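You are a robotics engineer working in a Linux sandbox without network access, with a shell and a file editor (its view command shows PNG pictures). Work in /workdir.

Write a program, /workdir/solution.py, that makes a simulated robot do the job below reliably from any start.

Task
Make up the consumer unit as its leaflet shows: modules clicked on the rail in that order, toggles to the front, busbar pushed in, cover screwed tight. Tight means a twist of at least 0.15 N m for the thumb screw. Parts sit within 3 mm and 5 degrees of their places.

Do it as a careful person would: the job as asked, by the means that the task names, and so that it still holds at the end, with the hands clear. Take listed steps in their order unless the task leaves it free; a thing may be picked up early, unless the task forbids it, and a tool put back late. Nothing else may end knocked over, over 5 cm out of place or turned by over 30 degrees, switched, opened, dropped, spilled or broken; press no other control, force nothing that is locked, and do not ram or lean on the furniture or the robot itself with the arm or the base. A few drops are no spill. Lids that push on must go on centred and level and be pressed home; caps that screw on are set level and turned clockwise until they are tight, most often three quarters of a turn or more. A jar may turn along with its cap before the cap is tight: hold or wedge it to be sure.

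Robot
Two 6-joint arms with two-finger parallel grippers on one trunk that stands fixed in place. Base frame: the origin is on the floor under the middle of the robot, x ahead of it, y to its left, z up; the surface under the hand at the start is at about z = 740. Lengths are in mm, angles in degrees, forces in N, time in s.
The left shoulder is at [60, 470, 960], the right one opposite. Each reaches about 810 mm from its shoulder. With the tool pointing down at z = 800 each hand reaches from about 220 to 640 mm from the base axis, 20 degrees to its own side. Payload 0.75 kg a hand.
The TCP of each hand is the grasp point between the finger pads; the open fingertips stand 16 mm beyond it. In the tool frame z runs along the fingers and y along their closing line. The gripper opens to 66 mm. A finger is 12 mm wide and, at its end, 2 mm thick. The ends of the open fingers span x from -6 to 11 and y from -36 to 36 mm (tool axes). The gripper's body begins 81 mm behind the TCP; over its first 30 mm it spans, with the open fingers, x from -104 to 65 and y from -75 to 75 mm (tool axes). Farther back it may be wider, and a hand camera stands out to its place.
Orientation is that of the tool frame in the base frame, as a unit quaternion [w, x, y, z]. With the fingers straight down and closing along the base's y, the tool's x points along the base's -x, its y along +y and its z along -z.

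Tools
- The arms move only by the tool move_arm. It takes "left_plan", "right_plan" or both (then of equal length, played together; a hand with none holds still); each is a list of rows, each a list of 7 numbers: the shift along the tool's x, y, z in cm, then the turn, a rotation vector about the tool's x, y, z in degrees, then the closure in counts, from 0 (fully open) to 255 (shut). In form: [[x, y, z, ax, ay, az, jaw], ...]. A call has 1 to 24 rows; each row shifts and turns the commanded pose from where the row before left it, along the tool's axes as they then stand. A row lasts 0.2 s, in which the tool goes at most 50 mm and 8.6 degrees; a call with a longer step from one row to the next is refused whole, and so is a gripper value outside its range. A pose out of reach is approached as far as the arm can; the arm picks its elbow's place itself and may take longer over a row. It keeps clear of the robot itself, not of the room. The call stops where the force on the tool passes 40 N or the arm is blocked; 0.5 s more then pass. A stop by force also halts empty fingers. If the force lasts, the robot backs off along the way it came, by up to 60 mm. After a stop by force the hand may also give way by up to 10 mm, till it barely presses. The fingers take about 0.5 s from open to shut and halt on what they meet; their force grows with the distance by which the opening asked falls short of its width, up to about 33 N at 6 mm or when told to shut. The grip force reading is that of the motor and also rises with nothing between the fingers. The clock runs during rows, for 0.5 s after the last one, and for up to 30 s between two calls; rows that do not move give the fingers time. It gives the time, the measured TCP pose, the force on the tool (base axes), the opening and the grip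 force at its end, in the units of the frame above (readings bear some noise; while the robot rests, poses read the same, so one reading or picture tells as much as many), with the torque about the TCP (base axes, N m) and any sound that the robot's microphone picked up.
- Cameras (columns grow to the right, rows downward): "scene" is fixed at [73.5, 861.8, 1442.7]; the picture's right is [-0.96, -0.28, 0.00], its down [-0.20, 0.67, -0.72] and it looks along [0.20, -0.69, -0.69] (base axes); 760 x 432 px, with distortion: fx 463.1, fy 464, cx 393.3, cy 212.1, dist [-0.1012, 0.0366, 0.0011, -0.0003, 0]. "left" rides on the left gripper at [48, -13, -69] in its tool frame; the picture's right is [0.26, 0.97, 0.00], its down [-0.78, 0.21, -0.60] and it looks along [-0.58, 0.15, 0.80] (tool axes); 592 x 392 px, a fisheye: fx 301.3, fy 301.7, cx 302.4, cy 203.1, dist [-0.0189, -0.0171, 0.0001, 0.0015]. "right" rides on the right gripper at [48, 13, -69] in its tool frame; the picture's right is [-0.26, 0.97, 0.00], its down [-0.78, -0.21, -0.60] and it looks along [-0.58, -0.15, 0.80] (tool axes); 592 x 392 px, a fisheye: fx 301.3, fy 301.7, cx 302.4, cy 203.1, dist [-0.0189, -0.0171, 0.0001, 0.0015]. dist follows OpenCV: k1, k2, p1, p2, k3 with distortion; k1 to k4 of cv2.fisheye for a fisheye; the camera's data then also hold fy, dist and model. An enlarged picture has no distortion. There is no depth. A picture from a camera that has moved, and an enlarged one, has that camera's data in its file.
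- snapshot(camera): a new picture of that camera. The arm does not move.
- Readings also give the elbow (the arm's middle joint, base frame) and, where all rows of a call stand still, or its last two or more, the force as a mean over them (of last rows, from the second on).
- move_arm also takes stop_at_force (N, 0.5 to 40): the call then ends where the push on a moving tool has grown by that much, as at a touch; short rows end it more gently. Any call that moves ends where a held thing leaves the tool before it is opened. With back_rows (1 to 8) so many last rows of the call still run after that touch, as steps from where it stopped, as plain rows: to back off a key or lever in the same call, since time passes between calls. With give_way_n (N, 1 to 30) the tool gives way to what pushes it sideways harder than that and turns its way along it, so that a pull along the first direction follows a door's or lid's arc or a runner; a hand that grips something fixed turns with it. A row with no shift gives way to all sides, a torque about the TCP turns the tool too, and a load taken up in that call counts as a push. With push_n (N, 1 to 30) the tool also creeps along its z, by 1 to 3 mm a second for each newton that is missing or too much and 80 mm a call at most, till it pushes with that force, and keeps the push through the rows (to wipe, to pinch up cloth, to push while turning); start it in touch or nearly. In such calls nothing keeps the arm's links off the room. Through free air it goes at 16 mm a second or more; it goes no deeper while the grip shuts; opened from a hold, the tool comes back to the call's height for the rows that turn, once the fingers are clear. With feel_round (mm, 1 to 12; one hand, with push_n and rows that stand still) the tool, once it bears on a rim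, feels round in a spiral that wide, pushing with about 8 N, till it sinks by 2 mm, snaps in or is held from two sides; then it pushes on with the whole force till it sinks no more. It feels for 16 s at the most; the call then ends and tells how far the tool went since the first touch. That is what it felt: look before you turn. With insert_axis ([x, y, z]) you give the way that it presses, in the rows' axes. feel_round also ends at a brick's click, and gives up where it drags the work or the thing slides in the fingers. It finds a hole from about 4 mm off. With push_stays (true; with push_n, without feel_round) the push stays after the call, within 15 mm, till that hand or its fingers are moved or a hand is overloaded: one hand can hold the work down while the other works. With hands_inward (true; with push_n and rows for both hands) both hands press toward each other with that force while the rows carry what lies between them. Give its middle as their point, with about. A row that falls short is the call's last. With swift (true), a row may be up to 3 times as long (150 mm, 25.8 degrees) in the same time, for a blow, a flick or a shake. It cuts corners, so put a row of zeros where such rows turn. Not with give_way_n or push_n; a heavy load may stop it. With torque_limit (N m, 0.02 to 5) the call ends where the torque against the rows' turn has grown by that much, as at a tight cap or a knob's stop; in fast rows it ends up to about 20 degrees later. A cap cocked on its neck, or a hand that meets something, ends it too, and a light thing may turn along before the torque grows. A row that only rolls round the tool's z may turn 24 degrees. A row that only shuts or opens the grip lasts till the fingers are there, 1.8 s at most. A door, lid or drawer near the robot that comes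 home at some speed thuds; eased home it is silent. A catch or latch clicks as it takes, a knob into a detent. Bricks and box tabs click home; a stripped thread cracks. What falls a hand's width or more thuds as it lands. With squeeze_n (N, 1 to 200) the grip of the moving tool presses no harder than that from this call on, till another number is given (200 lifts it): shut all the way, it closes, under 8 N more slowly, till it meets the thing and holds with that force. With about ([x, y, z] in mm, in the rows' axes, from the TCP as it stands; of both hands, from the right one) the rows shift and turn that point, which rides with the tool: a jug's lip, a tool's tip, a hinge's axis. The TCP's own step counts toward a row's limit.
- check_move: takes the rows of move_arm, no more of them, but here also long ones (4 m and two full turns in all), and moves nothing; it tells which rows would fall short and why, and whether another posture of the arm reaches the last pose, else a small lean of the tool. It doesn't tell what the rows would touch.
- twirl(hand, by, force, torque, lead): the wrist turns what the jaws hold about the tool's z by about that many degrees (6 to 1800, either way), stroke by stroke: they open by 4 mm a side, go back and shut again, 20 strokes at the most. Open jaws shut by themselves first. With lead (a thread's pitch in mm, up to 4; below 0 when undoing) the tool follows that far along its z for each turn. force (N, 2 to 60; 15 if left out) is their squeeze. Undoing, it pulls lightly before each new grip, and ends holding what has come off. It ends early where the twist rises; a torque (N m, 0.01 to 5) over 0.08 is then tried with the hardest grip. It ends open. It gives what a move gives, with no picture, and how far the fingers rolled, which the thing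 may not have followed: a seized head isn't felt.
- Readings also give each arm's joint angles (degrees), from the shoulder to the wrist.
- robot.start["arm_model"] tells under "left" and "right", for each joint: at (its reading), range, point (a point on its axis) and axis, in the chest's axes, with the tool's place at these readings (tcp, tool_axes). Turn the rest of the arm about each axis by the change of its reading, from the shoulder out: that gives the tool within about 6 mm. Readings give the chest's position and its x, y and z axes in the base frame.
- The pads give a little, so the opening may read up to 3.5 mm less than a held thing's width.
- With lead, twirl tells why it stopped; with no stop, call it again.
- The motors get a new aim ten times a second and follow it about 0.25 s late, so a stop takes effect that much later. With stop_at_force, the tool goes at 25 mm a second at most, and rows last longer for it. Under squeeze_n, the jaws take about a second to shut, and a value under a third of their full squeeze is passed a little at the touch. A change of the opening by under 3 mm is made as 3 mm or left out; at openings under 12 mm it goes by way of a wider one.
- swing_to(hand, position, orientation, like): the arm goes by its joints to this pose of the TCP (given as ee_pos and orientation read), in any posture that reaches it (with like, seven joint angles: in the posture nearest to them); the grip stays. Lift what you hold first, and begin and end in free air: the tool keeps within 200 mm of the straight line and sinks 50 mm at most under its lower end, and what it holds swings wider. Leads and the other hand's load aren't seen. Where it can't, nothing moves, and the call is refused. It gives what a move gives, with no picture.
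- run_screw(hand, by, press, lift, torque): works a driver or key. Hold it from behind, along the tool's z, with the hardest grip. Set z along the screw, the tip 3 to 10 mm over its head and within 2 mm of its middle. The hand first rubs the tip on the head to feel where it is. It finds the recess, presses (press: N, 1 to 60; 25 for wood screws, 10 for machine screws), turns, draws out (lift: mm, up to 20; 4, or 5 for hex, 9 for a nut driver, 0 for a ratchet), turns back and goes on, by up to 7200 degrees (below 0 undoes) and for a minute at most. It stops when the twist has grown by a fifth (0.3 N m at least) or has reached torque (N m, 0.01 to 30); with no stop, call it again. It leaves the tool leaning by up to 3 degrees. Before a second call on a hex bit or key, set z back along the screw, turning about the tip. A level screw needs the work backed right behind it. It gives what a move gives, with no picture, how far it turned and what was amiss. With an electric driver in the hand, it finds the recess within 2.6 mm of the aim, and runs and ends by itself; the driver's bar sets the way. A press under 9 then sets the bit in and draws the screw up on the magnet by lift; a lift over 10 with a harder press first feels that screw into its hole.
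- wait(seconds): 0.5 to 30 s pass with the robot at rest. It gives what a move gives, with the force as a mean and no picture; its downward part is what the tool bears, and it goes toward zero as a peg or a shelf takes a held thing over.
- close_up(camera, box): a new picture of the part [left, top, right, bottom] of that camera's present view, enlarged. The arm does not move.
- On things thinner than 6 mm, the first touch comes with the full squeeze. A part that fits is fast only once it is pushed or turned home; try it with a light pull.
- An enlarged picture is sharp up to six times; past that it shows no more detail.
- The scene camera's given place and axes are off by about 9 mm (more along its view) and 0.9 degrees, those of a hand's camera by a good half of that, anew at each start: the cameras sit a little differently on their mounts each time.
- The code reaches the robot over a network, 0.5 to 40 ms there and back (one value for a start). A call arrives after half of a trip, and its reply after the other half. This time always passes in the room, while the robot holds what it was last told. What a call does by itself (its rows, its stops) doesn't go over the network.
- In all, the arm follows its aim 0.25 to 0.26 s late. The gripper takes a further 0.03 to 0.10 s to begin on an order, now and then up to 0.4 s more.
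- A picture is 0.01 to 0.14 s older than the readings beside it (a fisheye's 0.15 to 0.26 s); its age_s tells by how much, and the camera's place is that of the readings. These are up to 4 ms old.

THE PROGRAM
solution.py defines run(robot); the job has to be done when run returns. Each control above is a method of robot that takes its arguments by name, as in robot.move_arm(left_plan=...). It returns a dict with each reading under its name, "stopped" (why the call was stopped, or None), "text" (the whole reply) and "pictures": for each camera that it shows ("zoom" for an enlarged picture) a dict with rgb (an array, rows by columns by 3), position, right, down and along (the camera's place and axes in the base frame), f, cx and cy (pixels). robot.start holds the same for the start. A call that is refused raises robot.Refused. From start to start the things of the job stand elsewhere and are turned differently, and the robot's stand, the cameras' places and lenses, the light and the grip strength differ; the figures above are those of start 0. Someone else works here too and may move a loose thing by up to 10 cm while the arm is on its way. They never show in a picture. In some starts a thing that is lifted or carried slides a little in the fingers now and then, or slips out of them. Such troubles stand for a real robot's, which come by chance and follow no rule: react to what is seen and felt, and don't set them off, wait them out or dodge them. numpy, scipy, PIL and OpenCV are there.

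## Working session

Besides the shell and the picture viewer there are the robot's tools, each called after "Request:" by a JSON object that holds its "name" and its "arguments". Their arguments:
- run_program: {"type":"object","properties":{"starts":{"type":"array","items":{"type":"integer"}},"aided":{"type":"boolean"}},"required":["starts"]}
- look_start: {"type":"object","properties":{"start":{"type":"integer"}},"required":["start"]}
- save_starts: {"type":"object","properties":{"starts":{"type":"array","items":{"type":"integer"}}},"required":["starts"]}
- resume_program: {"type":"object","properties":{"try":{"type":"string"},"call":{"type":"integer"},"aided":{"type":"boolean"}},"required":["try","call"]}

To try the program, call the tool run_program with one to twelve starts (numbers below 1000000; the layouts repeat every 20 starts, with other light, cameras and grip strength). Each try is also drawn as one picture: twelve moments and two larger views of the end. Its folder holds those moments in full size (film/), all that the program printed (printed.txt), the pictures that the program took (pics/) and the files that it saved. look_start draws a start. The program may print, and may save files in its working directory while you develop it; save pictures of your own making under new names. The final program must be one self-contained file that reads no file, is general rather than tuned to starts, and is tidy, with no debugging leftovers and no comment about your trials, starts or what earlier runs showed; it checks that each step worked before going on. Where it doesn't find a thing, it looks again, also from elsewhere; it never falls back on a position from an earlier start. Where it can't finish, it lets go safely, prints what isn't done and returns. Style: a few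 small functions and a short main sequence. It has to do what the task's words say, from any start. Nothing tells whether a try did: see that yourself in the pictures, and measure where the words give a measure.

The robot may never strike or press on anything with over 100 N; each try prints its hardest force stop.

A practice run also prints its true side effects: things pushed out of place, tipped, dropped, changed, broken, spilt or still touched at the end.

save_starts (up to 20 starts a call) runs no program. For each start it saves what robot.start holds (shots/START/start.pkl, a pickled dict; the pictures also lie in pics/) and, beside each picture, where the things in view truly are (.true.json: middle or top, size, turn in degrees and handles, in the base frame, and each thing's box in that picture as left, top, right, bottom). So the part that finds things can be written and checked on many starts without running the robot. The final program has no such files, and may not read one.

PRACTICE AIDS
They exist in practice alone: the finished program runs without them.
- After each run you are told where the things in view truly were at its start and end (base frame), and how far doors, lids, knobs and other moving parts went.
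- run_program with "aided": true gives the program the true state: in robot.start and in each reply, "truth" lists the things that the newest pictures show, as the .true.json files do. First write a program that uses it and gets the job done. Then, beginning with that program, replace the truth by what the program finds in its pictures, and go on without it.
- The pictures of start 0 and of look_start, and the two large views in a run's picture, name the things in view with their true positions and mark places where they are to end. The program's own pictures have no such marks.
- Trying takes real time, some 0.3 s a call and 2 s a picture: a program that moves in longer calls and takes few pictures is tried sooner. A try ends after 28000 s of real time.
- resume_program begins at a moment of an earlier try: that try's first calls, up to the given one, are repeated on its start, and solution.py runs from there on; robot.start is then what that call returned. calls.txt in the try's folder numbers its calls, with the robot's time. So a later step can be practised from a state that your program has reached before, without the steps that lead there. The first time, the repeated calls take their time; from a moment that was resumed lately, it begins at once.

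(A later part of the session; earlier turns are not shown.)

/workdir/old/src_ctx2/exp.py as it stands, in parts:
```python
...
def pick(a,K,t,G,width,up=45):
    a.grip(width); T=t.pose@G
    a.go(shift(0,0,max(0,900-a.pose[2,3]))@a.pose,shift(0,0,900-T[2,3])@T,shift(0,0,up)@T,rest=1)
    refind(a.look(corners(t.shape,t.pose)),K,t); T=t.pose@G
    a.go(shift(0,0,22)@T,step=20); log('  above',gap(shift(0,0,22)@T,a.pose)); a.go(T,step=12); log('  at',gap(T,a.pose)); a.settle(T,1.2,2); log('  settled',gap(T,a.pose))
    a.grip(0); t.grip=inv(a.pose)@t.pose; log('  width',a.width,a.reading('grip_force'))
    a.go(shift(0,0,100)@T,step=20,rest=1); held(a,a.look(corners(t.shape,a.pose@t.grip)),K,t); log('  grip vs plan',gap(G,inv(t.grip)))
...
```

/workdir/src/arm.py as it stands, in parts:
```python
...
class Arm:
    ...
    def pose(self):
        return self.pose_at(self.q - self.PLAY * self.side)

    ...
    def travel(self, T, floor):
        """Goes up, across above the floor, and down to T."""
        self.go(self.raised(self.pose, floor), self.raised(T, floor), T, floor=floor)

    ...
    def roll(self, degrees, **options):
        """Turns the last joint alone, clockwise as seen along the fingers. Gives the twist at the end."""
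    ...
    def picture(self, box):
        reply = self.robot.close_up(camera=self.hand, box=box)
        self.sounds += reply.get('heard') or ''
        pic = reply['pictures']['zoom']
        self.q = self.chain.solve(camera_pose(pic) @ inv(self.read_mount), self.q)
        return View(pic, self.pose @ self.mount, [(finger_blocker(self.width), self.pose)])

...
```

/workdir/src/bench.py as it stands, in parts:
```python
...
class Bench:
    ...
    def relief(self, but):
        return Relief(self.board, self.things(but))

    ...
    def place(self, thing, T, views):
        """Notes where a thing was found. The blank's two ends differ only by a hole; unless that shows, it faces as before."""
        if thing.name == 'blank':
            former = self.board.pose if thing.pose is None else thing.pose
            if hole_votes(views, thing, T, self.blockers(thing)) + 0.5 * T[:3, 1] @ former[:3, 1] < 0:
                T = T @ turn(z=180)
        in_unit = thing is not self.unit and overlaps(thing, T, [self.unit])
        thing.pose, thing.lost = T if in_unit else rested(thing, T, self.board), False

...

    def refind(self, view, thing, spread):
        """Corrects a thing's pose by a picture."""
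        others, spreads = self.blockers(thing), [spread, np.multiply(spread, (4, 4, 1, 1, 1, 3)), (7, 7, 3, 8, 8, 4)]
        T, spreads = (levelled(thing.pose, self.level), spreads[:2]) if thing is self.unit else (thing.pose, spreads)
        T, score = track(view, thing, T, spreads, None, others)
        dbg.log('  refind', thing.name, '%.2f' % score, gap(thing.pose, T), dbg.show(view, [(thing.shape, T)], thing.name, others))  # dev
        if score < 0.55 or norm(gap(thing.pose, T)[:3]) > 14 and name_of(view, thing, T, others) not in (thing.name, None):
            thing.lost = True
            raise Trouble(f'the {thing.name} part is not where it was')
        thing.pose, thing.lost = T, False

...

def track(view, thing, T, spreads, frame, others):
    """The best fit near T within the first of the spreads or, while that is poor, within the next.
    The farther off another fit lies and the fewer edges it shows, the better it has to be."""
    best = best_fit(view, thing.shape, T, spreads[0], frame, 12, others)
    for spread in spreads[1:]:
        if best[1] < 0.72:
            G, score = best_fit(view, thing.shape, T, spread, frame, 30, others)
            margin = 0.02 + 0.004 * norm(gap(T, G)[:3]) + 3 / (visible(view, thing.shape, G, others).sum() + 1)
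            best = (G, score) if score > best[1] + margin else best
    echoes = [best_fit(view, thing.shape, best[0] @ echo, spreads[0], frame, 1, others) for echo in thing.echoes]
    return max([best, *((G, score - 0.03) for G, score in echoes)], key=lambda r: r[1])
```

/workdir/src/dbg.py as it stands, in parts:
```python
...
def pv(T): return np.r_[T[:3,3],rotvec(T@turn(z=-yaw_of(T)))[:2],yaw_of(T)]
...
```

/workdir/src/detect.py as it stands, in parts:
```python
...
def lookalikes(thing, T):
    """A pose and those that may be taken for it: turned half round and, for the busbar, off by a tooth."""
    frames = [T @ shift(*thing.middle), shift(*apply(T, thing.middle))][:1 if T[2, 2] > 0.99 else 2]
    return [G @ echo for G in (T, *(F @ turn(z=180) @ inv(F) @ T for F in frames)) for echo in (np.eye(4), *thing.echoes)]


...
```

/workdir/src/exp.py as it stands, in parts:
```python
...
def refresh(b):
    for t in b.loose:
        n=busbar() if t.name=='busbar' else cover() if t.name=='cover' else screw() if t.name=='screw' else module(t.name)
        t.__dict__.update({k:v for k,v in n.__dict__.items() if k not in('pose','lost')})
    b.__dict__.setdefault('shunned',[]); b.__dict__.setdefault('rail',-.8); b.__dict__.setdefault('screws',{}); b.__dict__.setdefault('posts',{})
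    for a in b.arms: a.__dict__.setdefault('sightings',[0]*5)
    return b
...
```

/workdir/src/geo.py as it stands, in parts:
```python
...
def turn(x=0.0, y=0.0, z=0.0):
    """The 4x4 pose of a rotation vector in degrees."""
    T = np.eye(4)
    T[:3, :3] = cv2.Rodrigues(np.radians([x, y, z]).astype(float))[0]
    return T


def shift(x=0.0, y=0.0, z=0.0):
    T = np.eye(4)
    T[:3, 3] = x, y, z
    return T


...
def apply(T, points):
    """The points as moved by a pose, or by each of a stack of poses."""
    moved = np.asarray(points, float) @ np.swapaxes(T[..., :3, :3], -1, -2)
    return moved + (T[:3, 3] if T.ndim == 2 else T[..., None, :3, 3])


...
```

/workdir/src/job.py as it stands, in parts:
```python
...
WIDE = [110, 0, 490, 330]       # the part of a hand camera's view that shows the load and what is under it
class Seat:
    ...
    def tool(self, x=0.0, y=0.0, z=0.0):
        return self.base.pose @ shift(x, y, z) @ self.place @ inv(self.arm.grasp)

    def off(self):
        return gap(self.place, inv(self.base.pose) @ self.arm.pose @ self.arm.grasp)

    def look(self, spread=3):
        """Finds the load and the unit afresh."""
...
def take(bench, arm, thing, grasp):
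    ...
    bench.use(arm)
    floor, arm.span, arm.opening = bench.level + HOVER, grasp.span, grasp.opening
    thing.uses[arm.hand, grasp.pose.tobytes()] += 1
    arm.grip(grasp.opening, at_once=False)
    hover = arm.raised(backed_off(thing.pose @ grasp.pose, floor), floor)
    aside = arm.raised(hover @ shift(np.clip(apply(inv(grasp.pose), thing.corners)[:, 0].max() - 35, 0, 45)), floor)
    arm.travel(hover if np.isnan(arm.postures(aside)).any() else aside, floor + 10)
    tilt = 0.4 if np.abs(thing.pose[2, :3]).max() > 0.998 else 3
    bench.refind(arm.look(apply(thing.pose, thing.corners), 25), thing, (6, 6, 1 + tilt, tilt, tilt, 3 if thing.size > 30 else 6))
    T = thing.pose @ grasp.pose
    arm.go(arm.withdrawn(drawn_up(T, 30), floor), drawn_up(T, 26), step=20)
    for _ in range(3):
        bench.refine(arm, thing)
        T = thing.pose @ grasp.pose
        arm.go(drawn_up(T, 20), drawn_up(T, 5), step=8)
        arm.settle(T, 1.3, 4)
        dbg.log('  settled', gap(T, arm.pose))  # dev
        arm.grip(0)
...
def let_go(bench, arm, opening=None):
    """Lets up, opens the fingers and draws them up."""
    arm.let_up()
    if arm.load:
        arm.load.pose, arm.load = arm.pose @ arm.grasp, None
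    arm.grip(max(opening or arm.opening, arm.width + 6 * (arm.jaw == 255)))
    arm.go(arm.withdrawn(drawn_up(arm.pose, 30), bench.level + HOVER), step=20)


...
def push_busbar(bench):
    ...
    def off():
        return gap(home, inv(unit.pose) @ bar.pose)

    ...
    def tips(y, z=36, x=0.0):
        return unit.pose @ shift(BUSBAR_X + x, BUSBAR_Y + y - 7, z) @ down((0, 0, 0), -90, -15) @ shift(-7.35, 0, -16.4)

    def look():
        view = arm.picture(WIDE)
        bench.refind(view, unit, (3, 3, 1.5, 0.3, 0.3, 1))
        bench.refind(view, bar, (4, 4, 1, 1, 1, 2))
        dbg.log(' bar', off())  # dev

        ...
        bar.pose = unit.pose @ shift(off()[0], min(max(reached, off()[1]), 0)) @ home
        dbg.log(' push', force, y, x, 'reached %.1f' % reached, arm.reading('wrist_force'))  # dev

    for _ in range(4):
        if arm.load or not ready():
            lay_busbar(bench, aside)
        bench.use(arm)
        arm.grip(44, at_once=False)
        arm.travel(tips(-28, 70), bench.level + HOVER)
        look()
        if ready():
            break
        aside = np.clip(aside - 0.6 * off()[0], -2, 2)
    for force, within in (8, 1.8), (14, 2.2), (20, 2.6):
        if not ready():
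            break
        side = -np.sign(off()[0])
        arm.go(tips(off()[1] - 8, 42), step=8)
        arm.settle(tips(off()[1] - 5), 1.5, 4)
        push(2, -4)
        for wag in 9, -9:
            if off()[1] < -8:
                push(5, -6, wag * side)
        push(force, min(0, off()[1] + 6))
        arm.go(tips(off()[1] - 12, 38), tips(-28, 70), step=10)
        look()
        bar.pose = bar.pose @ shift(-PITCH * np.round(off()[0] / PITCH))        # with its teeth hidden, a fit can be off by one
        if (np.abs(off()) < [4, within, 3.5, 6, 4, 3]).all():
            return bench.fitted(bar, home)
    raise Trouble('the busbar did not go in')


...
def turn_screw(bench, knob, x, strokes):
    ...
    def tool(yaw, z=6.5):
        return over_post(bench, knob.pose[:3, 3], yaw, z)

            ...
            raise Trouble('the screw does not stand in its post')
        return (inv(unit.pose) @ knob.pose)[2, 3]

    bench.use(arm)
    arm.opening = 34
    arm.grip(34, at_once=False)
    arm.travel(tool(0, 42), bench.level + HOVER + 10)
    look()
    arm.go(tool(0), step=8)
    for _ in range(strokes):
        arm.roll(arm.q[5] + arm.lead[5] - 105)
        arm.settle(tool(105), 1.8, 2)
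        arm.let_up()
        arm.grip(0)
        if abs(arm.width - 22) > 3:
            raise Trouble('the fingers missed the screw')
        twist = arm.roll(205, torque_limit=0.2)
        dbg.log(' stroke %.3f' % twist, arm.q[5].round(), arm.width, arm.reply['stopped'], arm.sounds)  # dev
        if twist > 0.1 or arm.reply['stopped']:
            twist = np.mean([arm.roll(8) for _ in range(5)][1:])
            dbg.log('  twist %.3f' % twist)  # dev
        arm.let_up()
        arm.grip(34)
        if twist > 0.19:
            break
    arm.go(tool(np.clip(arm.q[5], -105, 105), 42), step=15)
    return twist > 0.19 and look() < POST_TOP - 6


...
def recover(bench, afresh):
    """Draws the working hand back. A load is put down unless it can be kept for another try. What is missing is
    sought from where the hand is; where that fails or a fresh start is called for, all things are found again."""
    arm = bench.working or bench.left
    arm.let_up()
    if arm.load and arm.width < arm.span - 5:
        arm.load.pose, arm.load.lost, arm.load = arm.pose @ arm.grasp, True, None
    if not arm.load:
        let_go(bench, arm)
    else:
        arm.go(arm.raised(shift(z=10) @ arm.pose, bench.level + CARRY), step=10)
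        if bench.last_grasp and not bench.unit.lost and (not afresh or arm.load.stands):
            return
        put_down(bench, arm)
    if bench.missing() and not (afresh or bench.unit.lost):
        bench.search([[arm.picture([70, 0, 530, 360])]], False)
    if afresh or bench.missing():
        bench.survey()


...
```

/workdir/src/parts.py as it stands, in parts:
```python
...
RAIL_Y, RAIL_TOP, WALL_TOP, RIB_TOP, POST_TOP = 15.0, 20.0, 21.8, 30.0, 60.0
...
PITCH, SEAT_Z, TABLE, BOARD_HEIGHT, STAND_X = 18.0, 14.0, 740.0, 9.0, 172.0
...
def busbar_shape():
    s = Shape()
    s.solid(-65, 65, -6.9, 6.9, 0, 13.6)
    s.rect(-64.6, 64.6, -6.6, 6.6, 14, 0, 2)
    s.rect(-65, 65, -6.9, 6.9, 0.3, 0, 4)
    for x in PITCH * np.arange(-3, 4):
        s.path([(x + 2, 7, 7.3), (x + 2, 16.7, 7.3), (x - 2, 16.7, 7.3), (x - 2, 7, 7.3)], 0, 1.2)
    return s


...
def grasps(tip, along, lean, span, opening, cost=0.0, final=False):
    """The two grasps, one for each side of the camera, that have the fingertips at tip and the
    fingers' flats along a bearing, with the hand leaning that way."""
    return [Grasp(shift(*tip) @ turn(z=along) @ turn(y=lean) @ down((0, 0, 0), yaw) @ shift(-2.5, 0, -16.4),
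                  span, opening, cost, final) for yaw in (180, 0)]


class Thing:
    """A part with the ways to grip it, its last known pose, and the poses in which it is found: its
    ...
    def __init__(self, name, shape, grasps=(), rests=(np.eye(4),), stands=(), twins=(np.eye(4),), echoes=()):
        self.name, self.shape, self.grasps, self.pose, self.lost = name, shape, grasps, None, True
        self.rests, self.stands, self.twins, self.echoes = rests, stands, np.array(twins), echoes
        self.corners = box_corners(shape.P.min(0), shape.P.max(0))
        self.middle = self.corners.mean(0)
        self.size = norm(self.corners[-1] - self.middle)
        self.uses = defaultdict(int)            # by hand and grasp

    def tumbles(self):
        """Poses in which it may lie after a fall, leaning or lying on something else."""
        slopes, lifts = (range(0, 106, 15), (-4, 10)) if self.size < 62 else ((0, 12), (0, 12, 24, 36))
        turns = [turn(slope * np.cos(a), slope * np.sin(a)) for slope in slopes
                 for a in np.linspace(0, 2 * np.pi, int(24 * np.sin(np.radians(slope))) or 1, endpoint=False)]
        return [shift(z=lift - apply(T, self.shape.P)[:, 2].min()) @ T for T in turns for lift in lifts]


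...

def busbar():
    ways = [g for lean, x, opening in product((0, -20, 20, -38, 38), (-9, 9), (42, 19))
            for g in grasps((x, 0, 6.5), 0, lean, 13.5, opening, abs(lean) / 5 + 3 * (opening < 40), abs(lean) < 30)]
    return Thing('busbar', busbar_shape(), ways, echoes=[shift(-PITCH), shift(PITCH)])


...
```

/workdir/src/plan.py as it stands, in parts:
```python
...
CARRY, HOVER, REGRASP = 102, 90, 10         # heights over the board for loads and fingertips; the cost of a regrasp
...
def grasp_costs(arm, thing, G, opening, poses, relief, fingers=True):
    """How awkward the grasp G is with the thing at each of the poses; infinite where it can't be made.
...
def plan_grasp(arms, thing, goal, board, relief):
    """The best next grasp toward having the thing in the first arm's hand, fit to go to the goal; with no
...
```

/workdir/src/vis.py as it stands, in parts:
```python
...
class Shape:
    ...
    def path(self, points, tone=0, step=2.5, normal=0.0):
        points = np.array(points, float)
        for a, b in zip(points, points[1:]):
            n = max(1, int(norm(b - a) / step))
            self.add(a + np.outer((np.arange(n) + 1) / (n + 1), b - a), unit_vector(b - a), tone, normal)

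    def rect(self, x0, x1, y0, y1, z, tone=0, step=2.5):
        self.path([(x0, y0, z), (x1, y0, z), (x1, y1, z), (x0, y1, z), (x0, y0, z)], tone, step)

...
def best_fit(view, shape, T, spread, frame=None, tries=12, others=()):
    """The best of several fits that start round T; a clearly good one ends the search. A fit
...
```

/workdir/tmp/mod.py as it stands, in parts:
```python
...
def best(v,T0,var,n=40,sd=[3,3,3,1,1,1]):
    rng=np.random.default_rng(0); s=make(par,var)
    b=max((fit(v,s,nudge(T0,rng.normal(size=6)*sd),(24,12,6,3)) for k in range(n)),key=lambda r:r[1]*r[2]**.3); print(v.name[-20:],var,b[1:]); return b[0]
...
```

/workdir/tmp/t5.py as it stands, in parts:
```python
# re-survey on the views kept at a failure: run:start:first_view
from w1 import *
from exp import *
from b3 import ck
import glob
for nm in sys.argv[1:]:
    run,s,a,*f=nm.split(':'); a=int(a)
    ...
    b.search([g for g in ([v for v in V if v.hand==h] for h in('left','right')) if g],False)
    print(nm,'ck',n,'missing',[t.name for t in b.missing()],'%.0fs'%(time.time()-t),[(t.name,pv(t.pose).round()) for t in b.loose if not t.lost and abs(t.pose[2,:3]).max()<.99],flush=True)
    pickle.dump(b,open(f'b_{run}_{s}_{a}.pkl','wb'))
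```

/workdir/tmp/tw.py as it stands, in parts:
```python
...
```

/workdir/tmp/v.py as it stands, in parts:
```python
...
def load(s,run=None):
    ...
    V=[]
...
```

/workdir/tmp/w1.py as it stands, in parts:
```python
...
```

View /workdir/tmp/a.png

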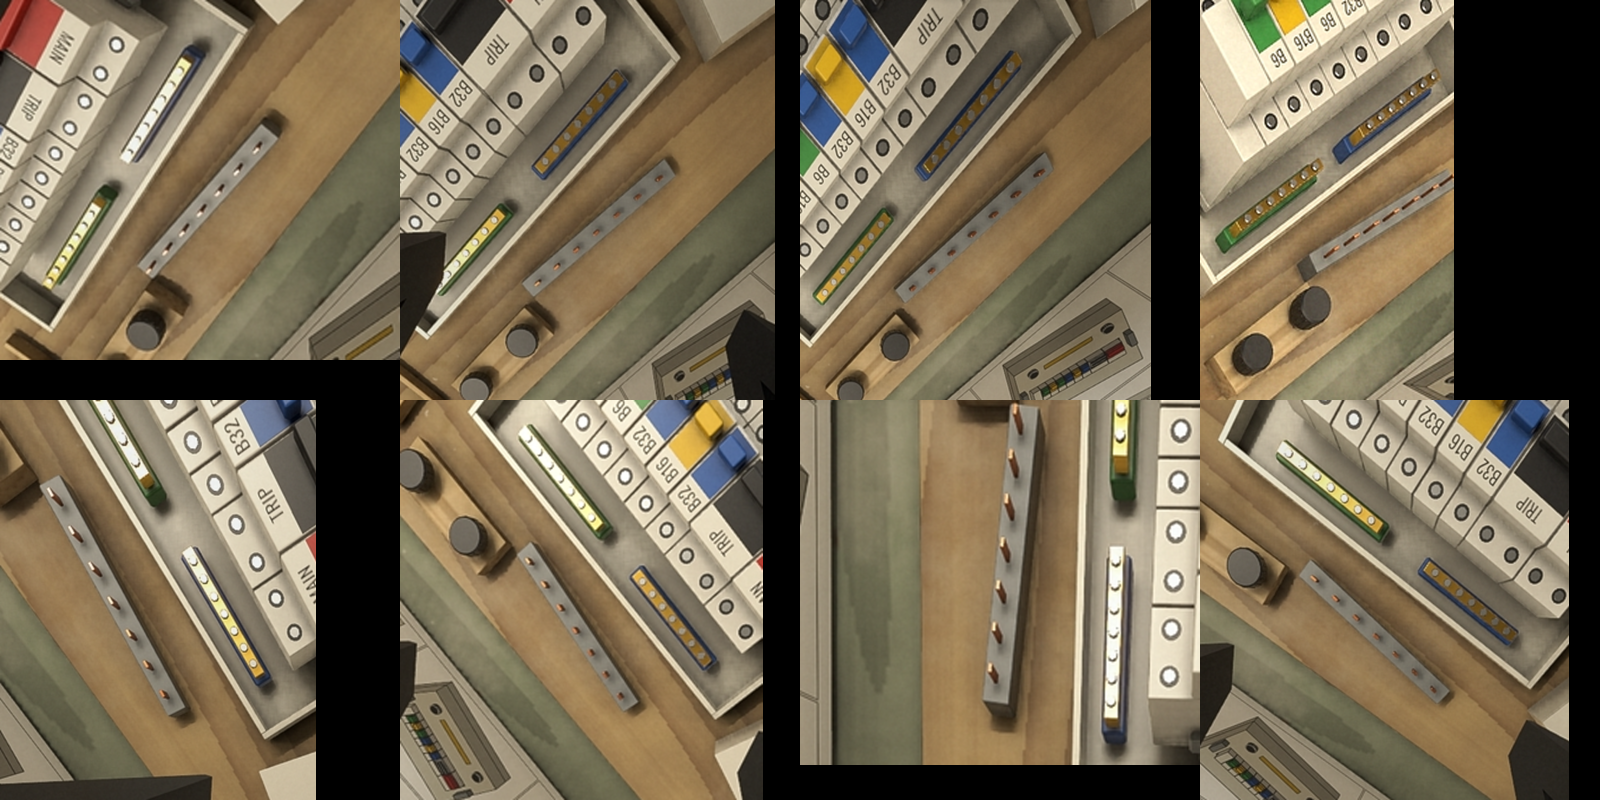

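```bash
cd /workdir/src; python3 - <<'E'
import re
def sub(f,a,b,n=1):
    s=open(f).read(); assert s.count(a)==n,(f,a,s.count(a)); open(f,'w').write(s.replace(a,b))
# --- busbar on its back
sub('parts.py',"""    s.rect(-65, 65, -6.9, 6.9, 0.3, 0, 4)
""","""    s.rect(-65, 65, -6.9, 6.9, 0.3, 0, 4)
    for x, y in product((-64.9, 64.9), (-6.8, 6.8)):
        s.path([(x, y, 0), (x, y, 14)])
""")
sub('parts.py',"""def busbar():
    ways = [g for lean, x, opening in product((0, -20, 20, -38, 38), (-9, 9), (42, 19))
            for g in grasps((x, 0, 6.5), 0, lean, 13.5, opening, abs(lean) / 5 + 3 * (opening < 40), abs(lean) < 30)]
    return Thing('busbar', busbar_shape(), ways, echoes=[shift(-PITCH), shift(PITCH)])
""","""def rolled(x=0.0, y=0.0):
    \"\"\"A turn of the busbar about the middle of its body.\"\"\"
    return shift(z=7) @ turn(x, y) @ shift(z=-7)


def busbar():
    \"\"\"It is gripped by its body from above as it lies or, to roll it over, across three of its teeth.\"\"\"
    ways = [g for lean, x, opening in product((0, -20, 20, -38, 38), (-9, 9), (42, 19))
            for g in grasps((x, 0, 6.5), 0, lean, 13.5, opening, abs(lean) / 5 + 3 * (opening < 40), abs(lean) < 30)]
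    ways += [g._replace(pose=rolled(a) @ g.pose, final=False) for a in (-90, 180) for g in ways if g.pose[0, 3] > 0]
    ways += [g._replace(pose=rolled(y=a) @ g.pose) for a in (0, 180) for lean in (38, 52) for g in grasps((0, 11.8, 5.3), 90, lean, 40, 48, 4)]
    return Thing('busbar', busbar_shape(), ways, [rolled(a) for a in (0, 90, 180)], echoes=[shift(-PITCH), shift(PITCH)])
""")
sub('parts.py',"""        self.uses = defaultdict(int)            # by hand and grasp
""","""        self.uses = defaultdict(int)            # by hand and grasp
        self.let_go_at = None                   # its pose when it last left a hand
""")
sub('parts.py',"""        slopes, lifts = (range(0, 106, 15), (-4, 10)) if self.size < 62 else ((0, 12), (0, 12, 24, 36))
        turns = [turn(slope * np.cos(a), slope * np.sin(a)) for slope in slopes
""","""        small = self.size < 62
        slopes, lifts = (range(0, 106, 15), (-4, 10)) if small else ((0, 12), (0, 12, 24, 36))
        turns = [turn(slope * np.cos(a), slope * np.sin(a)) @ rest for rest in self.rests[:2 - small] for slope in slopes
""")
sub('detect.py',"""    \"\"\"A pose and those that may be taken for it: turned half round and, for the busbar, off by a tooth.\"\"\"
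    frames = [T @ shift(*thing.middle), shift(*apply(T, thing.middle))][:1 if T[2, 2] > 0.99 else 2]
    return [G @ echo for G in (T, *(F @ turn(z=180) @ inv(F) @ T for F in frames)) for echo in (np.eye(4), *thing.echoes)]
""","""    \"\"\"A pose and those that may be taken for it: turned half round and, for the busbar, rolled over or off by a tooth.\"\"\"
    frames = [T @ shift(*thing.middle), shift(*apply(T, thing.middle))][:1 if abs(T[2, 2]) > 0.99 else 2]
    poses = [T, *(F @ turn(z=180) @ inv(F) @ T for F in frames)]
    if thing.name == 'busbar':
        poses = [G for G in (*poses, *(T @ rolled(a) for a in (90, 180, 270))) if G[2, 1] > -0.7]
    return [G @ echo for G in poses for echo in (np.eye(4), *thing.echoes)]
""")
sub('bench.py',"""        \"\"\"Notes where a thing was found. The blank's two ends differ only by a hole; unless that shows, it faces as before.\"\"\"
""","""        \"\"\"Notes where a thing was found. The blank's two ends differ only by a hole; unless that shows, it faces as before.
        The busbar's top looks like its bottom; its ends point as they did when it left the hand.\"\"\"
        if thing.name == 'busbar' and (T[2, 2] if thing.let_go_at is None else T[:3, 0] @ thing.let_go_at[:3, 0]) < 0:
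            T = T @ rolled(y=180)
""")
sub('job.py',"""    if arm.load:
        arm.load.pose, arm.load = arm.pose @ arm.grasp, None
""","""    if arm.load:
        arm.load.pose = arm.load.let_go_at = arm.pose @ arm.grasp
        arm.load = None
""")
sub('job.py',"""    if arm.load and arm.width < arm.span - 5:
        arm.load.pose, arm.load.lost, arm.load = arm.pose @ arm.grasp, True, None
    if not arm.load:
        let_go(bench, arm)
""","""    if arm.load and arm.width < arm.span - 5:
        arm.load.lost = True
    if not arm.load or arm.load.lost:
        let_go(bench, arm)
""")
# --- echoes only where asked for
sub('bench.py',"""    echoes = [best_fit(view, thing.shape, best[0] @ echo, spreads[0], frame, 1, others) for echo in thing.echoes]
    return max([best, *((G, score - 0.03) for G, score in echoes)], key=lambda r: r[1])
""","""    echoes = [best_fit(view, thing.shape, best[0] @ echo, spreads[0], frame, 1, others) for echo in echoes]
    return max([best, *((G, score - 0.03) for G, score in echoes)], key=lambda r: r[1])
""")
sub('bench.py',"def track(view, thing, T, spreads, frame, others):","def track(view, thing, T, spreads, frame, others, echoes=()):")
sub('bench.py',"""    def refind(self, view, thing, spread):
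        \"\"\"Corrects a thing's pose by a picture.\"\"\"
""","""    def refind(self, view, thing, spread, echoes=()):
        \"\"\"Corrects a thing's pose by a picture, trying the given echoes of it too.\"\"\"
""")
sub('bench.py',"T, score = track(view, thing, T, spreads, None, others)","T, score = track(view, thing, T, spreads, None, others, echoes)")
sub('job.py',"""    bench.refind(arm.look(apply(thing.pose, thing.corners), 25), thing, (6, 6, 1 + tilt, tilt, tilt, 3 if thing.size > 30 else 6))
""","""    spread = 6, 6, 1 + tilt, tilt, tilt, 3 if thing.size > 30 else 6
    bench.refind(arm.look(apply(thing.pose, thing.corners), 25), thing, spread, thing.echoes)
""")
sub('job.py',"""    def look():
        view = arm.picture(WIDE)
        bench.refind(view, unit, (3, 3, 1.5, 0.3, 0.3, 1))
        bench.refind(view, bar, (4, 4, 1, 1, 1, 2))
""","""    def look(echoes=()):
        view = arm.picture(WIDE)
        bench.refind(view, unit, (3, 3, 1.5, 0.3, 0.3, 1))
        bench.refind(view, bar, (4, 4, 1, 1, 1, 2), echoes)
""")
sub('job.py',"""        arm.travel(tips(-28, 70), bench.level + HOVER)
        look()
""","""        arm.travel(tips(-28, 70), bench.level + HOVER)
        look(bar.echoes if off()[1] < -13 else ())      # once its teeth are hidden, a fit off by one would look as good
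""")
sub('job.py',"""        bar.pose = bar.pose @ shift(-PITCH * np.round(off()[0] / PITCH))        # with its teeth hidden, a fit can be off by one
""","")
# --- tightness on two strokes
sub('job.py',"""    arm.go(tool(0), step=8)
    for _ in range(strokes):
""","""    arm.go(tool(0), step=8)
    twist = 0
    for _ in range(strokes):
""")
sub('job.py',"""        twist = arm.roll(205, torque_limit=0.2)
""","""        before, twist = twist, arm.roll(205, torque_limit=0.2)
""")
sub('job.py',"""        if twist > 0.19:
            break
    arm.go(tool(np.clip(arm.q[5], -105, 105), 42), step=15)
    return twist > 0.19 and look() < POST_TOP - 6
""","""        tight = twist > 0.15 and before + twist > 2 * 0.19
        if tight:
            break
    arm.go(tool(np.clip(arm.q[5], -105, 105), 42), step=15)
    return tight and look() < POST_TOP - 6
""")
sub('job.py',"""    would strip. Tells whether it is tight.\"\"\"""","""    would strip. Tells whether it is tight, by the twist of the last two strokes.\"\"\"""")
sub('exp.py',"if k not in('pose','lost')}","if k not in('pose','lost','let_go_at')}); t.__dict__.setdefault('let_go_at',None); (0")
E
sed -n 8p exp.py; cd ../runs; python3 ../tmp/tw.py 039 | cut -c1-250; grep -h " bar \[" 039_start*/dev.log | head -40
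```

```text
        t.__dict__.update({k:v for k,v in n.__dict__.items() if k not in('pose','lost','let_go_at')}); t.__dict__.setdefault('let_go_at',None); (0)
40 grip 32.8 back -0.051 sd 0.023 fwd 0.100 sd 0.139 [0.4  0.47 0.43 0.22 0.4 ] [0.3  0.23 0.37 0.36 0.24]
41 grip 33.0 back -0.046 sd 0.061 fwd 0.075 sd 0.115 [0.38 0.42 0.29 0.39 0.42] [0.41 0.38 0.35 0.4  0.31]
43 grip 31.1 back -0.018 sd 0.043 fwd 0.080 sd 0.095 [0.24 0.34 0.29 0.35 0.26] [0.26 0.19 0.36 0.27 0.21]
44 grip 33.1 back -0.075 sd 0.045 fwd 0.070 sd 0.071 [0.31 0.23 0.29 0.35 0.36] [0.25 0.21 0.37 0.39 0.31]
46 grip 23.9 back -0.036 sd 0.049 fwd 0.090 sd 0.092 [0.19 0.27 0.41 0.33 0.19] [0.21 0.18 0.32 0.31 0.26]
50 grip 29.9 back -0.019 sd 0.049 fwd 0.070 sd 0.103 [0.22 0.25 0.31 0.33 0.24] [0.28 0.23 0.3  0.17 0.29]
51 grip 22.9 back -0.052 sd 0.049 fwd 0.020 sd 0.095 [0.24 0.29 0.24 0.34 0.23] [0.25 0.18 0.39 0.24 0.2 ]
54 grip 26.9 back -0.083 sd 0.051 fwd 0.085 sd 0.101 [0.2  0.22 0.47 0.21 0.22] [0.32 0.27 0.35 0.34 0.13]
55 grip 27.9 back -0.040 sd 0.052 fwd 0.060 sd 0.115 [0.18 0.29 0.27 0.21 0.43] [0.33 0.36 0.3  0.37 0.4 ]
58 grip 32.9 back -0.034 sd 0.047 fwd 0.095 sd 0.117 [0.26 0.3  0.34 0.44 0.4 ] [0.28 0.29 0.46 0.46 0.39]
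69 grip 30.9 back -0.089 sd 0.043 fwd 0.105 sd 0.087 [0.26 0.15 0.35 0.33 0.13] [0.14 0.16 0.27 0.3  0.2 ]
 bar [  1.4  -17.18   1.06   0.59   0.1    0.27]
 bar [ 0.51 -0.58 -1.15 -0.53 -1.31 -0.41]
 bar [  1.14 -19.33   0.98   0.37   0.02  -0.44]
 bar [19.97 -0.16 -0.18 -0.7  -0.1   0.15]
 bar [ -0.38 -17.61   0.76   0.95   0.19   0.13]
 bar [19.19 -0.26  0.44 -0.55 -1.05 -0.06]
 bar [ 18.58 -18.72   0.35  -0.54  -1.26  -6.38]
 bar [ -2.98 -20.54   0.58   0.38  -0.6   -0.42]
 bar [ -2.46 -19.27   0.54   0.75   0.14   0.3 ]
 bar [-1.69 -0.24  0.31 -0.54  0.95  0.22]
 bar [ -0.47 -18.32   0.72   0.57   0.26  -0.82]
 bar [-0.95 -0.34  0.06  0.53 -0.87 -0.44]
 bar [  0.81 -19.55   1.29  -0.3    0.64  -0.21]
 bar [ 0.87 -0.25  0.63 -0.77  0.72  0.2 ]
 bar [ -0.58 -16.53   0.95   0.25   0.26   1.02]
 bar [-0.8  -0.69 -0.92 -0.17 -1.34 -0.59]
 bar [  1.22 -19.06   0.85   0.49   0.05   0.25]
 bar [ 0.59 -0.27 -0.67 -0.65 -2.18 -0.14]
 bar [ -3.67 -18.77   3.67  -0.92  -6.06  -4.49]
 bar [  0.9  -18.49   1.06   0.46  -0.37  -0.55]
 bar [21.82 -0.16  0.41 -0.85  0.02  0.24]
 bar [  1.93 -19.81   1.18  -0.05   0.21  -0.69]
 bar [ 2.15 -0.43 -0.85 -0.66  1.82  0.07]
 bar [  1.78 -20.09   0.92   0.48   0.33  -0.04]
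 bar [ 1.67 -0.4  -0.75 -0.68  0.24 -0.08]
```

```bash
cd /workdir; sed -i 's/; (0)$//' src/exp.py; grep -n -E "stroke|twist|knob" runs/039_start69/dev.log | tail -30; tail -45 runs/039_start69/calls.log | cut -c1-230
```

```text
407: stroke 0.100 -102.0 21.2 None snap
408:  twist 0.040
409: stroke 0.139 -99.0 21.6 None snap
410:  twist 0.108
411: stroke 0.163 -100.0 21.2 None snap
412:  twist 0.021
413: stroke 0.183 -102.0 21.6 None snap
414:  twist 0.116
415: stroke 0.131 -100.0 21.6 None snap
416:  twist 0.053
417: stroke 0.043 -100.0 21.6 None snap
418: stroke 0.111 -99.0 21.6 None snap
419:  twist 0.093
420: stroke -0.236 -28.0 21.6 stopped in row 8 (left hand): the torque grew by the amount asked; the commanded pose is now the measured one snap
421:  twist 0.239
424: knob [-82.98 -72.8   52.73   0.55   0.96  -0.36]
429: knob [ 87.1  -72.36  57.43  -0.22   0.05  -0.07]
430: stroke 0.040 -101.0 21.4 None snap
431: stroke 0.140 -101.0 21.4 None snap
432:  twist 0.011
433: stroke 0.110 -101.0 21.4 None snap
434:  twist 0.129
435: stroke 0.059 -101.0 21.4 None snap
436: stroke 0.060 -101.0 21.4 None snap
437: stroke 0.120 -100.0 21.4 None snap
438:  twist 0.009
439: stroke 0.069 -102.0 21.4 None snap
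440: stroke 0.138 -101.0 21.4 None snap
441:  twist 0.231
444: knob [ 86.51 -71.04  53.35   0.38   0.72  -1.06]
692 1163.8 move_arm {'left_plan': 2} [323.5, 188.8, 834.3] F [0.9, -1.5, 6.1] M [0.25, 0.27, 0.14] w 34.4 0.1 
693 1164.8 move_arm {'left_plan': 2} [323.5, 188.9, 834.2] F [-5.0, 3.3, -2.1] M [-0.32, -0.21, 0.01] w 34.4 0.0 
694 1166.2 move_arm {'left_plan': 3} [322.6, 189.6, 834.0] F [-5.9, 5.1, -0.2] M [-0.28, -0.29, -0.02] w 21.6 30.7 
695 1168.9 move_arm {'left_plan': 11, 'torque_limit': 0.2} [320.9, 188.0, 833.6] F [-3.7, -0.6, 0.0] M [-0.37, -0.14, 0.06] w 21.4 30.9 
696 1169.9 move_arm {'left_plan': 2} [320.9, 188.0, 833.6] F [-1.2, 0.6, -1.3] M [-0.18, -0.19, -0.02] w 21.4 30.9 
697 1171.0 move_arm {'left_plan': 3} [321.0, 188.1, 833.6] F [-0.5, -0.2, -0.3] M [-0.06, -0.01, 0.07] w 34.4 0.1 
698 1173.8 move_arm {'left_plan': 11} [321.4, 188.3, 833.6] F [-0.4, 0.0, -0.8] M [-0.13, -0.09, 0.0] w 34.4 0.1 
699 1174.7 move_arm {'left_plan': 2} [321.4, 188.4, 833.6] F [0.7, -1.3, 0.1] M [-0.05, 0.05, 0.04] w 34.4 0.0 
700 1176.1 move_arm {'left_plan': 3} [321.6, 188.3, 833.8] F [-1.1, -0.7, -0.3] M [0.0, -0.02, -0.01] w 21.4 30.4 
701 1178.8 move_arm {'left_plan': 11, 'torque_limit': 0.2} [322.2, 189.0, 833.2] F [-2.5, 1.5, -0.2] M [0.01, -0.21, 0.06] w 21.4 30.9 
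702 1179.8 move_arm {'left_plan': 2} [322.2, 189.0, 833.2] F [-2.7, 0.1, -0.4] M [0.03, -0.11, 0.0] w 21.4 31.0 
703 1181.1 move_arm {'left_plan': 3} [322.4, 189.1, 833.2] F [-1.3, -0.2, -0.8] M [-0.09, 0.03, 0.04] w 34.4 0.0 
704 1183.9 move_arm {'left_plan': 11} [323.2, 189.4, 833.3] F [-0.6, 0.7, -2.8] M [-0.24, -0.31, -0.09] w 34.4 0.0 
705 1184.8 move_arm {'left_plan': 2} [323.3, 189.4, 833.3] F [-0.5, -0.8, -2.2] M [-0.22, -0.15, 0.02] w 34.4 0.2 
706 1186.2 move_arm {'left_plan': 3} [322.6, 189.7, 833.3] F [-2.7, 0.1, 1.0] M [-0.11, -0.19, 0.0] w 21.4 31.4 
707 1189.7 move_arm {'left_plan': 11, 'torque_limit': 0.2} [320.9, 188.4, 832.7] F [-0.9, -3.0, 0.6] M [0.02, 0.15, 0.12] w 21.4 30.6 
708 1190.9 move_arm {'left_plan': 3} [320.9, 188.5, 832.7] F [-3.9, 0.6, -0.3] M [-0.49, -0.13, 0.0] w 21.4 31.2 
709 1192.0 move_arm {'left_plan': 3} [320.9, 188.7, 832.7] F [-2.1, -2.2, 0.8] M [-0.15, 0.09, 0.08] w 21.4 31.2 
710 1193.2 move_arm {'left_plan': 3} [320.8, 188.8, 832.7] F [-1.6, -2.2, 0.7] M [-0.05, -0.12, -0.01] w 21.4 30.9 
711 1194.4 move_arm {'left_plan': 3} [321.0, 188.6, 832.8] F [-1.4, -1.7, -0.2] M [-0.19, -0.12, -0.02] w 21.4 30.7 
712 1195.5 move_arm {'left_plan': 3} [321.0, 188.7, 832.8] F [-4.3, 2.1, 0.6] M [-0.27, -0.27, -0.01] w 21.4 30.8 
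713 1196.5 move_arm {'left_plan': 2} [321.0, 188.7, 832.8] F [-4.0, 4.1, 1.1] M [-0.37, -0.27, -0.05] w 21.4 31.2 
714 1197.8 move_arm {'left_plan': 3} [321.0, 188.7, 832.9] F [-3.8, 3.3, -2.2] M [-0.3, -0.14, 0.03] w 34.4 0.1 
715 1201.0 move_arm {'left_plan': 13} [322.1, 189.6, 833.2] F [-0.3, 0.2, -0.5] M [0.06, 0.13, 0.04] w 34.4 0.0 
716 1201.9 move_arm {'left_plan': 2} [322.4, 188.9, 832.4] F [8.5, -10.8, -3.5] M [0.27, 0.24, 0.09] w 34.4 0.1 
717 1202.9 move_arm {'left_plan': 2} [322.6, 189.1, 832.5] F [2.1, -3.5, -1.1] M [0.24, 0.13, -0.01] w 34.4 0.0 
718 1204.2 move_arm {'left_plan': 3} [322.4, 189.2, 832.5] F [-4.8, 3.4, 0.9] M [-0.31, -0.37, -0.05] w 21.4 31.5 
719 1207.0 move_arm {'left_plan': 11, 'torque_limit': 0.2} [321.5, 188.3, 832.0] F [-2.2, -0.7, 0.4] M [-0.32, -0.13, 0.07] w 21.4 31.2 
720 1207.9 move_arm {'left_plan': 2} [321.5, 188.3, 832.0] F [1.9, -2.4, -0.7] M [-0.2, 0.01, 0.08] w 21.4 31.0 
721 1209.1 move_arm {'left_plan': 3} [321.4, 188.8, 832.1] F [-1.0, 0.6, -1.6] M [-0.08, 0.01, 0.05] w 34.4 0.2 
722 1211.8 move_arm {'left_plan': 11} [321.6, 188.4, 832.2] F [-0.2, -1.3, -2.5] M [-0.06, -0.13, -0.11] w 34.4 0.1 
723 1212.8 move_arm {'left_plan': 2} [321.7, 188.5, 832.2] F [2.1, -3.3, -0.9] M [0.28, 0.15, -0.01] w 34.4 0.1 
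724 1214.2 move_arm {'left_plan': 3} [321.8, 188.5, 832.3] F [-5.1, 3.4, -0.4] M [-0.31, -0.37, -0.02] w 21.4 31.0 
725 1216.9 move_arm {'left_plan': 11, 'torque_limit': 0.2} [321.9, 189.1, 832.0] F [-3.1, 2.2, 0.1] M [-0.23, -0.1, 0.14] w 21.4 31.3 
726 1218.1 move_arm {'left_plan': 3} [322.0, 189.1, 832.0] F [-1.5, 0.3, 0.5] M [-0.04, -0.16, 0.14] w 21.4 31.2 
727 1219.2 move_arm {'left_plan': 3} [322.0, 189.1, 832.1] F [-2.5, 0.2, 0.1] M [-0.1, -0.2, 0.16] w 21.4 31.2 
728 1220.4 move_arm {'left_plan': 3} [322.0, 189.1, 832.1] F [-0.5, -1.8, 0.4] M [0.06, -0.12, 0.27] w 21.4 31.0 
729 1221.5 move_arm {'left_plan': 3} [322.2, 189.1, 832.1] F [-0.4, -1.2, -0.5] M [0.19, -0.09, 0.3] w 21.2 30.8 
730 1222.7 move_arm {'left_plan': 3} [322.1, 189.0, 832.1] F [-0.4, 0.1, 0.2] M [-0.16, -0.24, 0.2] w 21.6 31.2 
731 1223.6 move_arm {'left_plan': 2} [322.1, 189.1, 832.1] F [-1.2, -0.4, -0.2] M [-0.07, -0.17, 0.01] w 21.6 30.9 
732 1225.0 move_arm {'left_plan': 3} [322.3, 189.2, 832.2] F [-0.7, -0.5, -1.1] M [-0.18, -0.18, 0.04] w 34.4 0.0 
733 1227.3 move_arm {'left_plan': 9} [322.7, 188.7, 868.5] F [-0.1, 0.2, -7.7] M [-0.25, -0.29, -0.06] w 34.4 0.1 
736 1229.6 move_arm {'right_plan': 3} [275.3, -383.2, 1052.9] F [2.5, -0.2, 1.4] M [0.23, -0.24, 0.02] w 62.2 0.0 
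737 1235.1 move_arm {'left_plan': 24} [329.5, 76.2, 1041.2] F [-10.0, 16.3, -7.4] M [-0.26, -0.27, -0.04] w 34.4 0.1 
738 1236.9 move_arm {'left_plan': 6} [329.8, 61.2, 1060.2] F [-10.5, 18.5, -11.0] M [-0.26, -0.26, -0.07] w 34.4 0.1 
```

```bash
cd /workdir/tmp/a; sed -i "s/if not t.lost and abs(t.pose\[2,:3\]).max()<.99/if not t.lost and t.pose[2,2]<.99/" ../t5.py; rm -f dev.log; time python3 ../t5.py 039:73:0 039:73:8 039:73:16; cat dev.log | cut -c1-160
```

```text
039:73:0 ck 10 missing [] 13s [('busbar', array([432., 284., 760.,  13.,  82.,  83.]))]
039:73:8 ck 10 missing [] 11s [('busbar', array([431., 284., 756.,  11.,  84.,  82.]))]
039:73:16 ck 10 missing [] 12s [('busbar', array([444., 282., 756., -12., -89., -98.]))]
== 039:73:0
found unit 0.8 0.88 [307.15 271.61 749.     0.    -0.   -91.69]
found cover 0.8 0.93 [357.32 550.15 749.    -0.    -0.    76.03]
found busbar 0.8 0.86 [431.79 284.16 759.73  13.24  82.06  82.92]
found screw 0.8 0.94 [447.81 139.05 751.     0.    -0.   -14.05]
found screw 0.8 0.92 [450.12 191.41 751.     0.    -0.    40.84]
== 039:73:8
found unit 0.8 0.89 [306.92 270.59 749.    -0.    -0.   -91.71]
found cover 0.8 0.93 [356.7  550.3  749.    -0.    -0.    75.99]
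found busbar 0.8 0.82 [430.99 283.92 756.    10.99  83.53  82.42]
found screw 0.8 0.93 [448.19 138.17 751.     0.     0.   -60.61]
found screw 0.8 0.92 [449.83 190.66 751.    -0.    -0.    32.87]
== 039:73:16
found unit 0.8 0.89 [307.73 270.49 749.     0.    -0.   -91.81]
found cover 0.8 0.94 [357.79 550.65 749.    -0.    -0.    75.99]
found busbar 0.8 0.84 [444.09 282.41 756.   -12.3  -89.16 -97.86]
found screw 0.8 0.93 [ 449.82  190.69  751.      0.      0.   -174.97]
found screw 0.8 0.93 [448.38 137.57 751.     0.     0.   -83.06]
real	0m37.248s
user	0m36.963s
sys	0m0.650s
```

```bash
cd /workdir/tmp/a; cat > ../x2.py <<'E'
from w1 import *
from exp import *
class U(pickle.Unpickler): pass
class R: pass
import __main__
b=pickle.load(open('b_039_73_0.pkl','rb'))
bar=b.pick('busbar'); goal=b.unit.pose@shift(18,-52,30); T0=bar.pose.copy()
print(len(bar.grasps))
def chain(T):
    bar.pose=T; bar.uses.clear(); print('start',pv(T).round())
    for k in range(5):
        t=time.time(); relief=b.relief(bar); plan=plan_grasp(b.arms,bar,goal,b.board,relief)
        if not plan: print('  no plan'); return
        arm,g,onward=plan
        print('  ',arm.hand,'tool z',(bar.pose@g.pose)[:3,2],g[1:],'%.1fs'%(time.time()-t))
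        if not onward: return
        places,costs=onward; costs=costs+grasp_costs(arm,bar,g.pose,g.opening,shift(z=3)@places,relief)
        bar.pose=places[costs.argmin()]; print('     put',bar.pose[:3,3].round(),'x',bar.pose[:3,0],'z',bar.pose[:3,2],'cost %.1f'%costs.min(),'tool z',(bar.pose@g.pose)[:3,2])
base=shift(433,282,749)@turn(z=-98)
for T in T0,T0@rolled(y=180),base@rolled(90),base@rolled(90)@rolled(y=180),base@rolled(180),base@rolled(y=180),base@turn(z=180),base: chain(T)
E
python3 ../x2.py
```

```text
88
start [432. 284. 760.  13.  82.  83.]
   left tool z [ 0.13  0.05 -0.99] (13.5, 19, 3.0, False) 1.4s
     put [333. -32. 757.] x [-0.03 -1.   -0.  ] z [-1.    0.03 -0.  ] cost 37.1 tool z [ 0.  0. -1.]
   left tool z [ 0.79 -0.02 -0.62] (40, 48, 4, False) 1.7s
     put [473.  44. 750.] x [0.03 1.   0.  ] z [-0. -0.  1.] cost 15.1 tool z [ 0.62 -0.02 -0.79]
   left tool z [ 0.  0. -1.] (13.5, 42, 0.0, True) 0.1s
start [446. 282. 761.  -9. -96. -97.]
   left tool z [ 0.13  0.05 -0.99] (13.5, 19, 3.0, False) 1.8s
     put [333. -32. 757.] x [-0.03 -1.   -0.  ] z [-1.    0.03 -0.  ] cost 37.1 tool z [ 0.  0. -1.]
   left tool z [ 0.79 -0.02 -0.62] (40, 48, 4, False) 1.7s
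     put [473.  44. 750.] x [0.03 1.   0.  ] z [-0. -0.  1.] cost 15.1 tool z [ 0.62 -0.02 -0.79]
   left tool z [ 0.  0. -1.] (13.5, 42, 0.0, True) 0.2s
start [440. 281. 756. -13. -89. -98.]
   left tool z [-0. -0. -1.] (13.5, 19, 3.0, False) 1.8s
     put [333. -32. 757.] x [-0.03 -1.   -0.  ] z [-1.    0.03 -0.  ] cost 37.1 tool z [ 0.  0. -1.]
   left tool z [ 0.79 -0.02 -0.62] (40, 48, 4, False) 1.6s
     put [473.  44. 750.] x [0.03 1.   0.  ] z [-0. -0.  1.] cost 15.1 tool z [ 0.62 -0.02 -0.79]
   left tool z [ 0.  0. -1.] (13.5, 42, 0.0, True) 0.1s
start [426. 283. 756.  13.  89.  82.]
   left tool z [-0.  0. -1.] (13.5, 19, 3.0, False) 1.6s
     put [333. -32. 757.] x [-0.03 -1.   -0.  ] z [-1.    0.03 -0.  ] cost 37.1 tool z [ 0.  0. -1.]
   left tool z [ 0.79 -0.02 -0.62] (40, 48, 4, False) 1.5s
     put [473.  44. 750.] x [0.03 1.   0.  ] z [-0. -0.  1.] cost 15.1 tool z [ 0.62 -0.02 -0.79]
   left tool z [ 0.  0. -1.] (13.5, 42, 0.0, True) 0.1s
start [ 433.  282.  763.  -25. -178.  -98.]
   left tool z [-0.05 -0.34 -0.94] (13.5, 19, 7.0, False) 1.6s
     put [472.   4. 764.] x [-0.03 -1.   -0.  ] z [ 0.  0. -1.] cost 63.8 tool z [-0.01 -0.34 -0.94]
   right tool z [ 0.62 -0.02 -0.79] (40, 48, 4, False) 1.6s
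     put [ 384. -220.  747.] x [-0.88 -0.47 -0.  ] z [-0.47  0.88  0.  ] cost 41.9 tool z [-0.37  0.69 -0.62]
   right tool z [ 0.37 -0.69 -0.62] (40, 48, 4, False) 1.5s
     put [472.  24. 750.] x [0.03 1.   0.  ] z [-0. -0.  1.] cost 19.1 tool z [ 0.62 -0.02 -0.79]
   left tool z [-0.01 -0.34 -0.94] (13.5, 19, 7.0, True) 0.1s
start [ 433.  282.  763.  -25. -178.   82.]
   left tool z [ 0.05  0.34 -0.94] (13.5, 19, 7.0, False) 1.8s
     put [472.  24. 764.] x [-0.03 -1.   -0.  ] z [ 0.  0. -1.] cost 64.0 tool z [-0.01 -0.34 -0.94]
   right tool z [ 0.62 -0.02 -0.79] (40, 48, 4, False) 1.8s
     put [ 384. -220.  747.] x [-0.88 -0.47 -0.  ] z [-0.47  0.88  0.  ] cost 41.9 tool z [-0.37  0.69 -0.62]
   right tool z [ 0.37 -0.69 -0.62] (40, 48, 4, False) 1.6s
     put [472.  24. 750.] x [0.03 1.   0.  ] z [-0. -0.  1.] cost 19.1 tool z [ 0.62 -0.02 -0.79]
   left tool z [-0.01 -0.34 -0.94] (13.5, 19, 7.0, True) 0.1s
start [433. 282. 749.   0.   0.  82.]
   left tool z [ 0.  0. -1.] (13.5, 42, 0.0, True) 0.1s
start [433. 282. 749.   0.   0. -98.]
   left tool z [ 0.  0. -1.] (13.5, 42, 0.0, True) 0.1s
```

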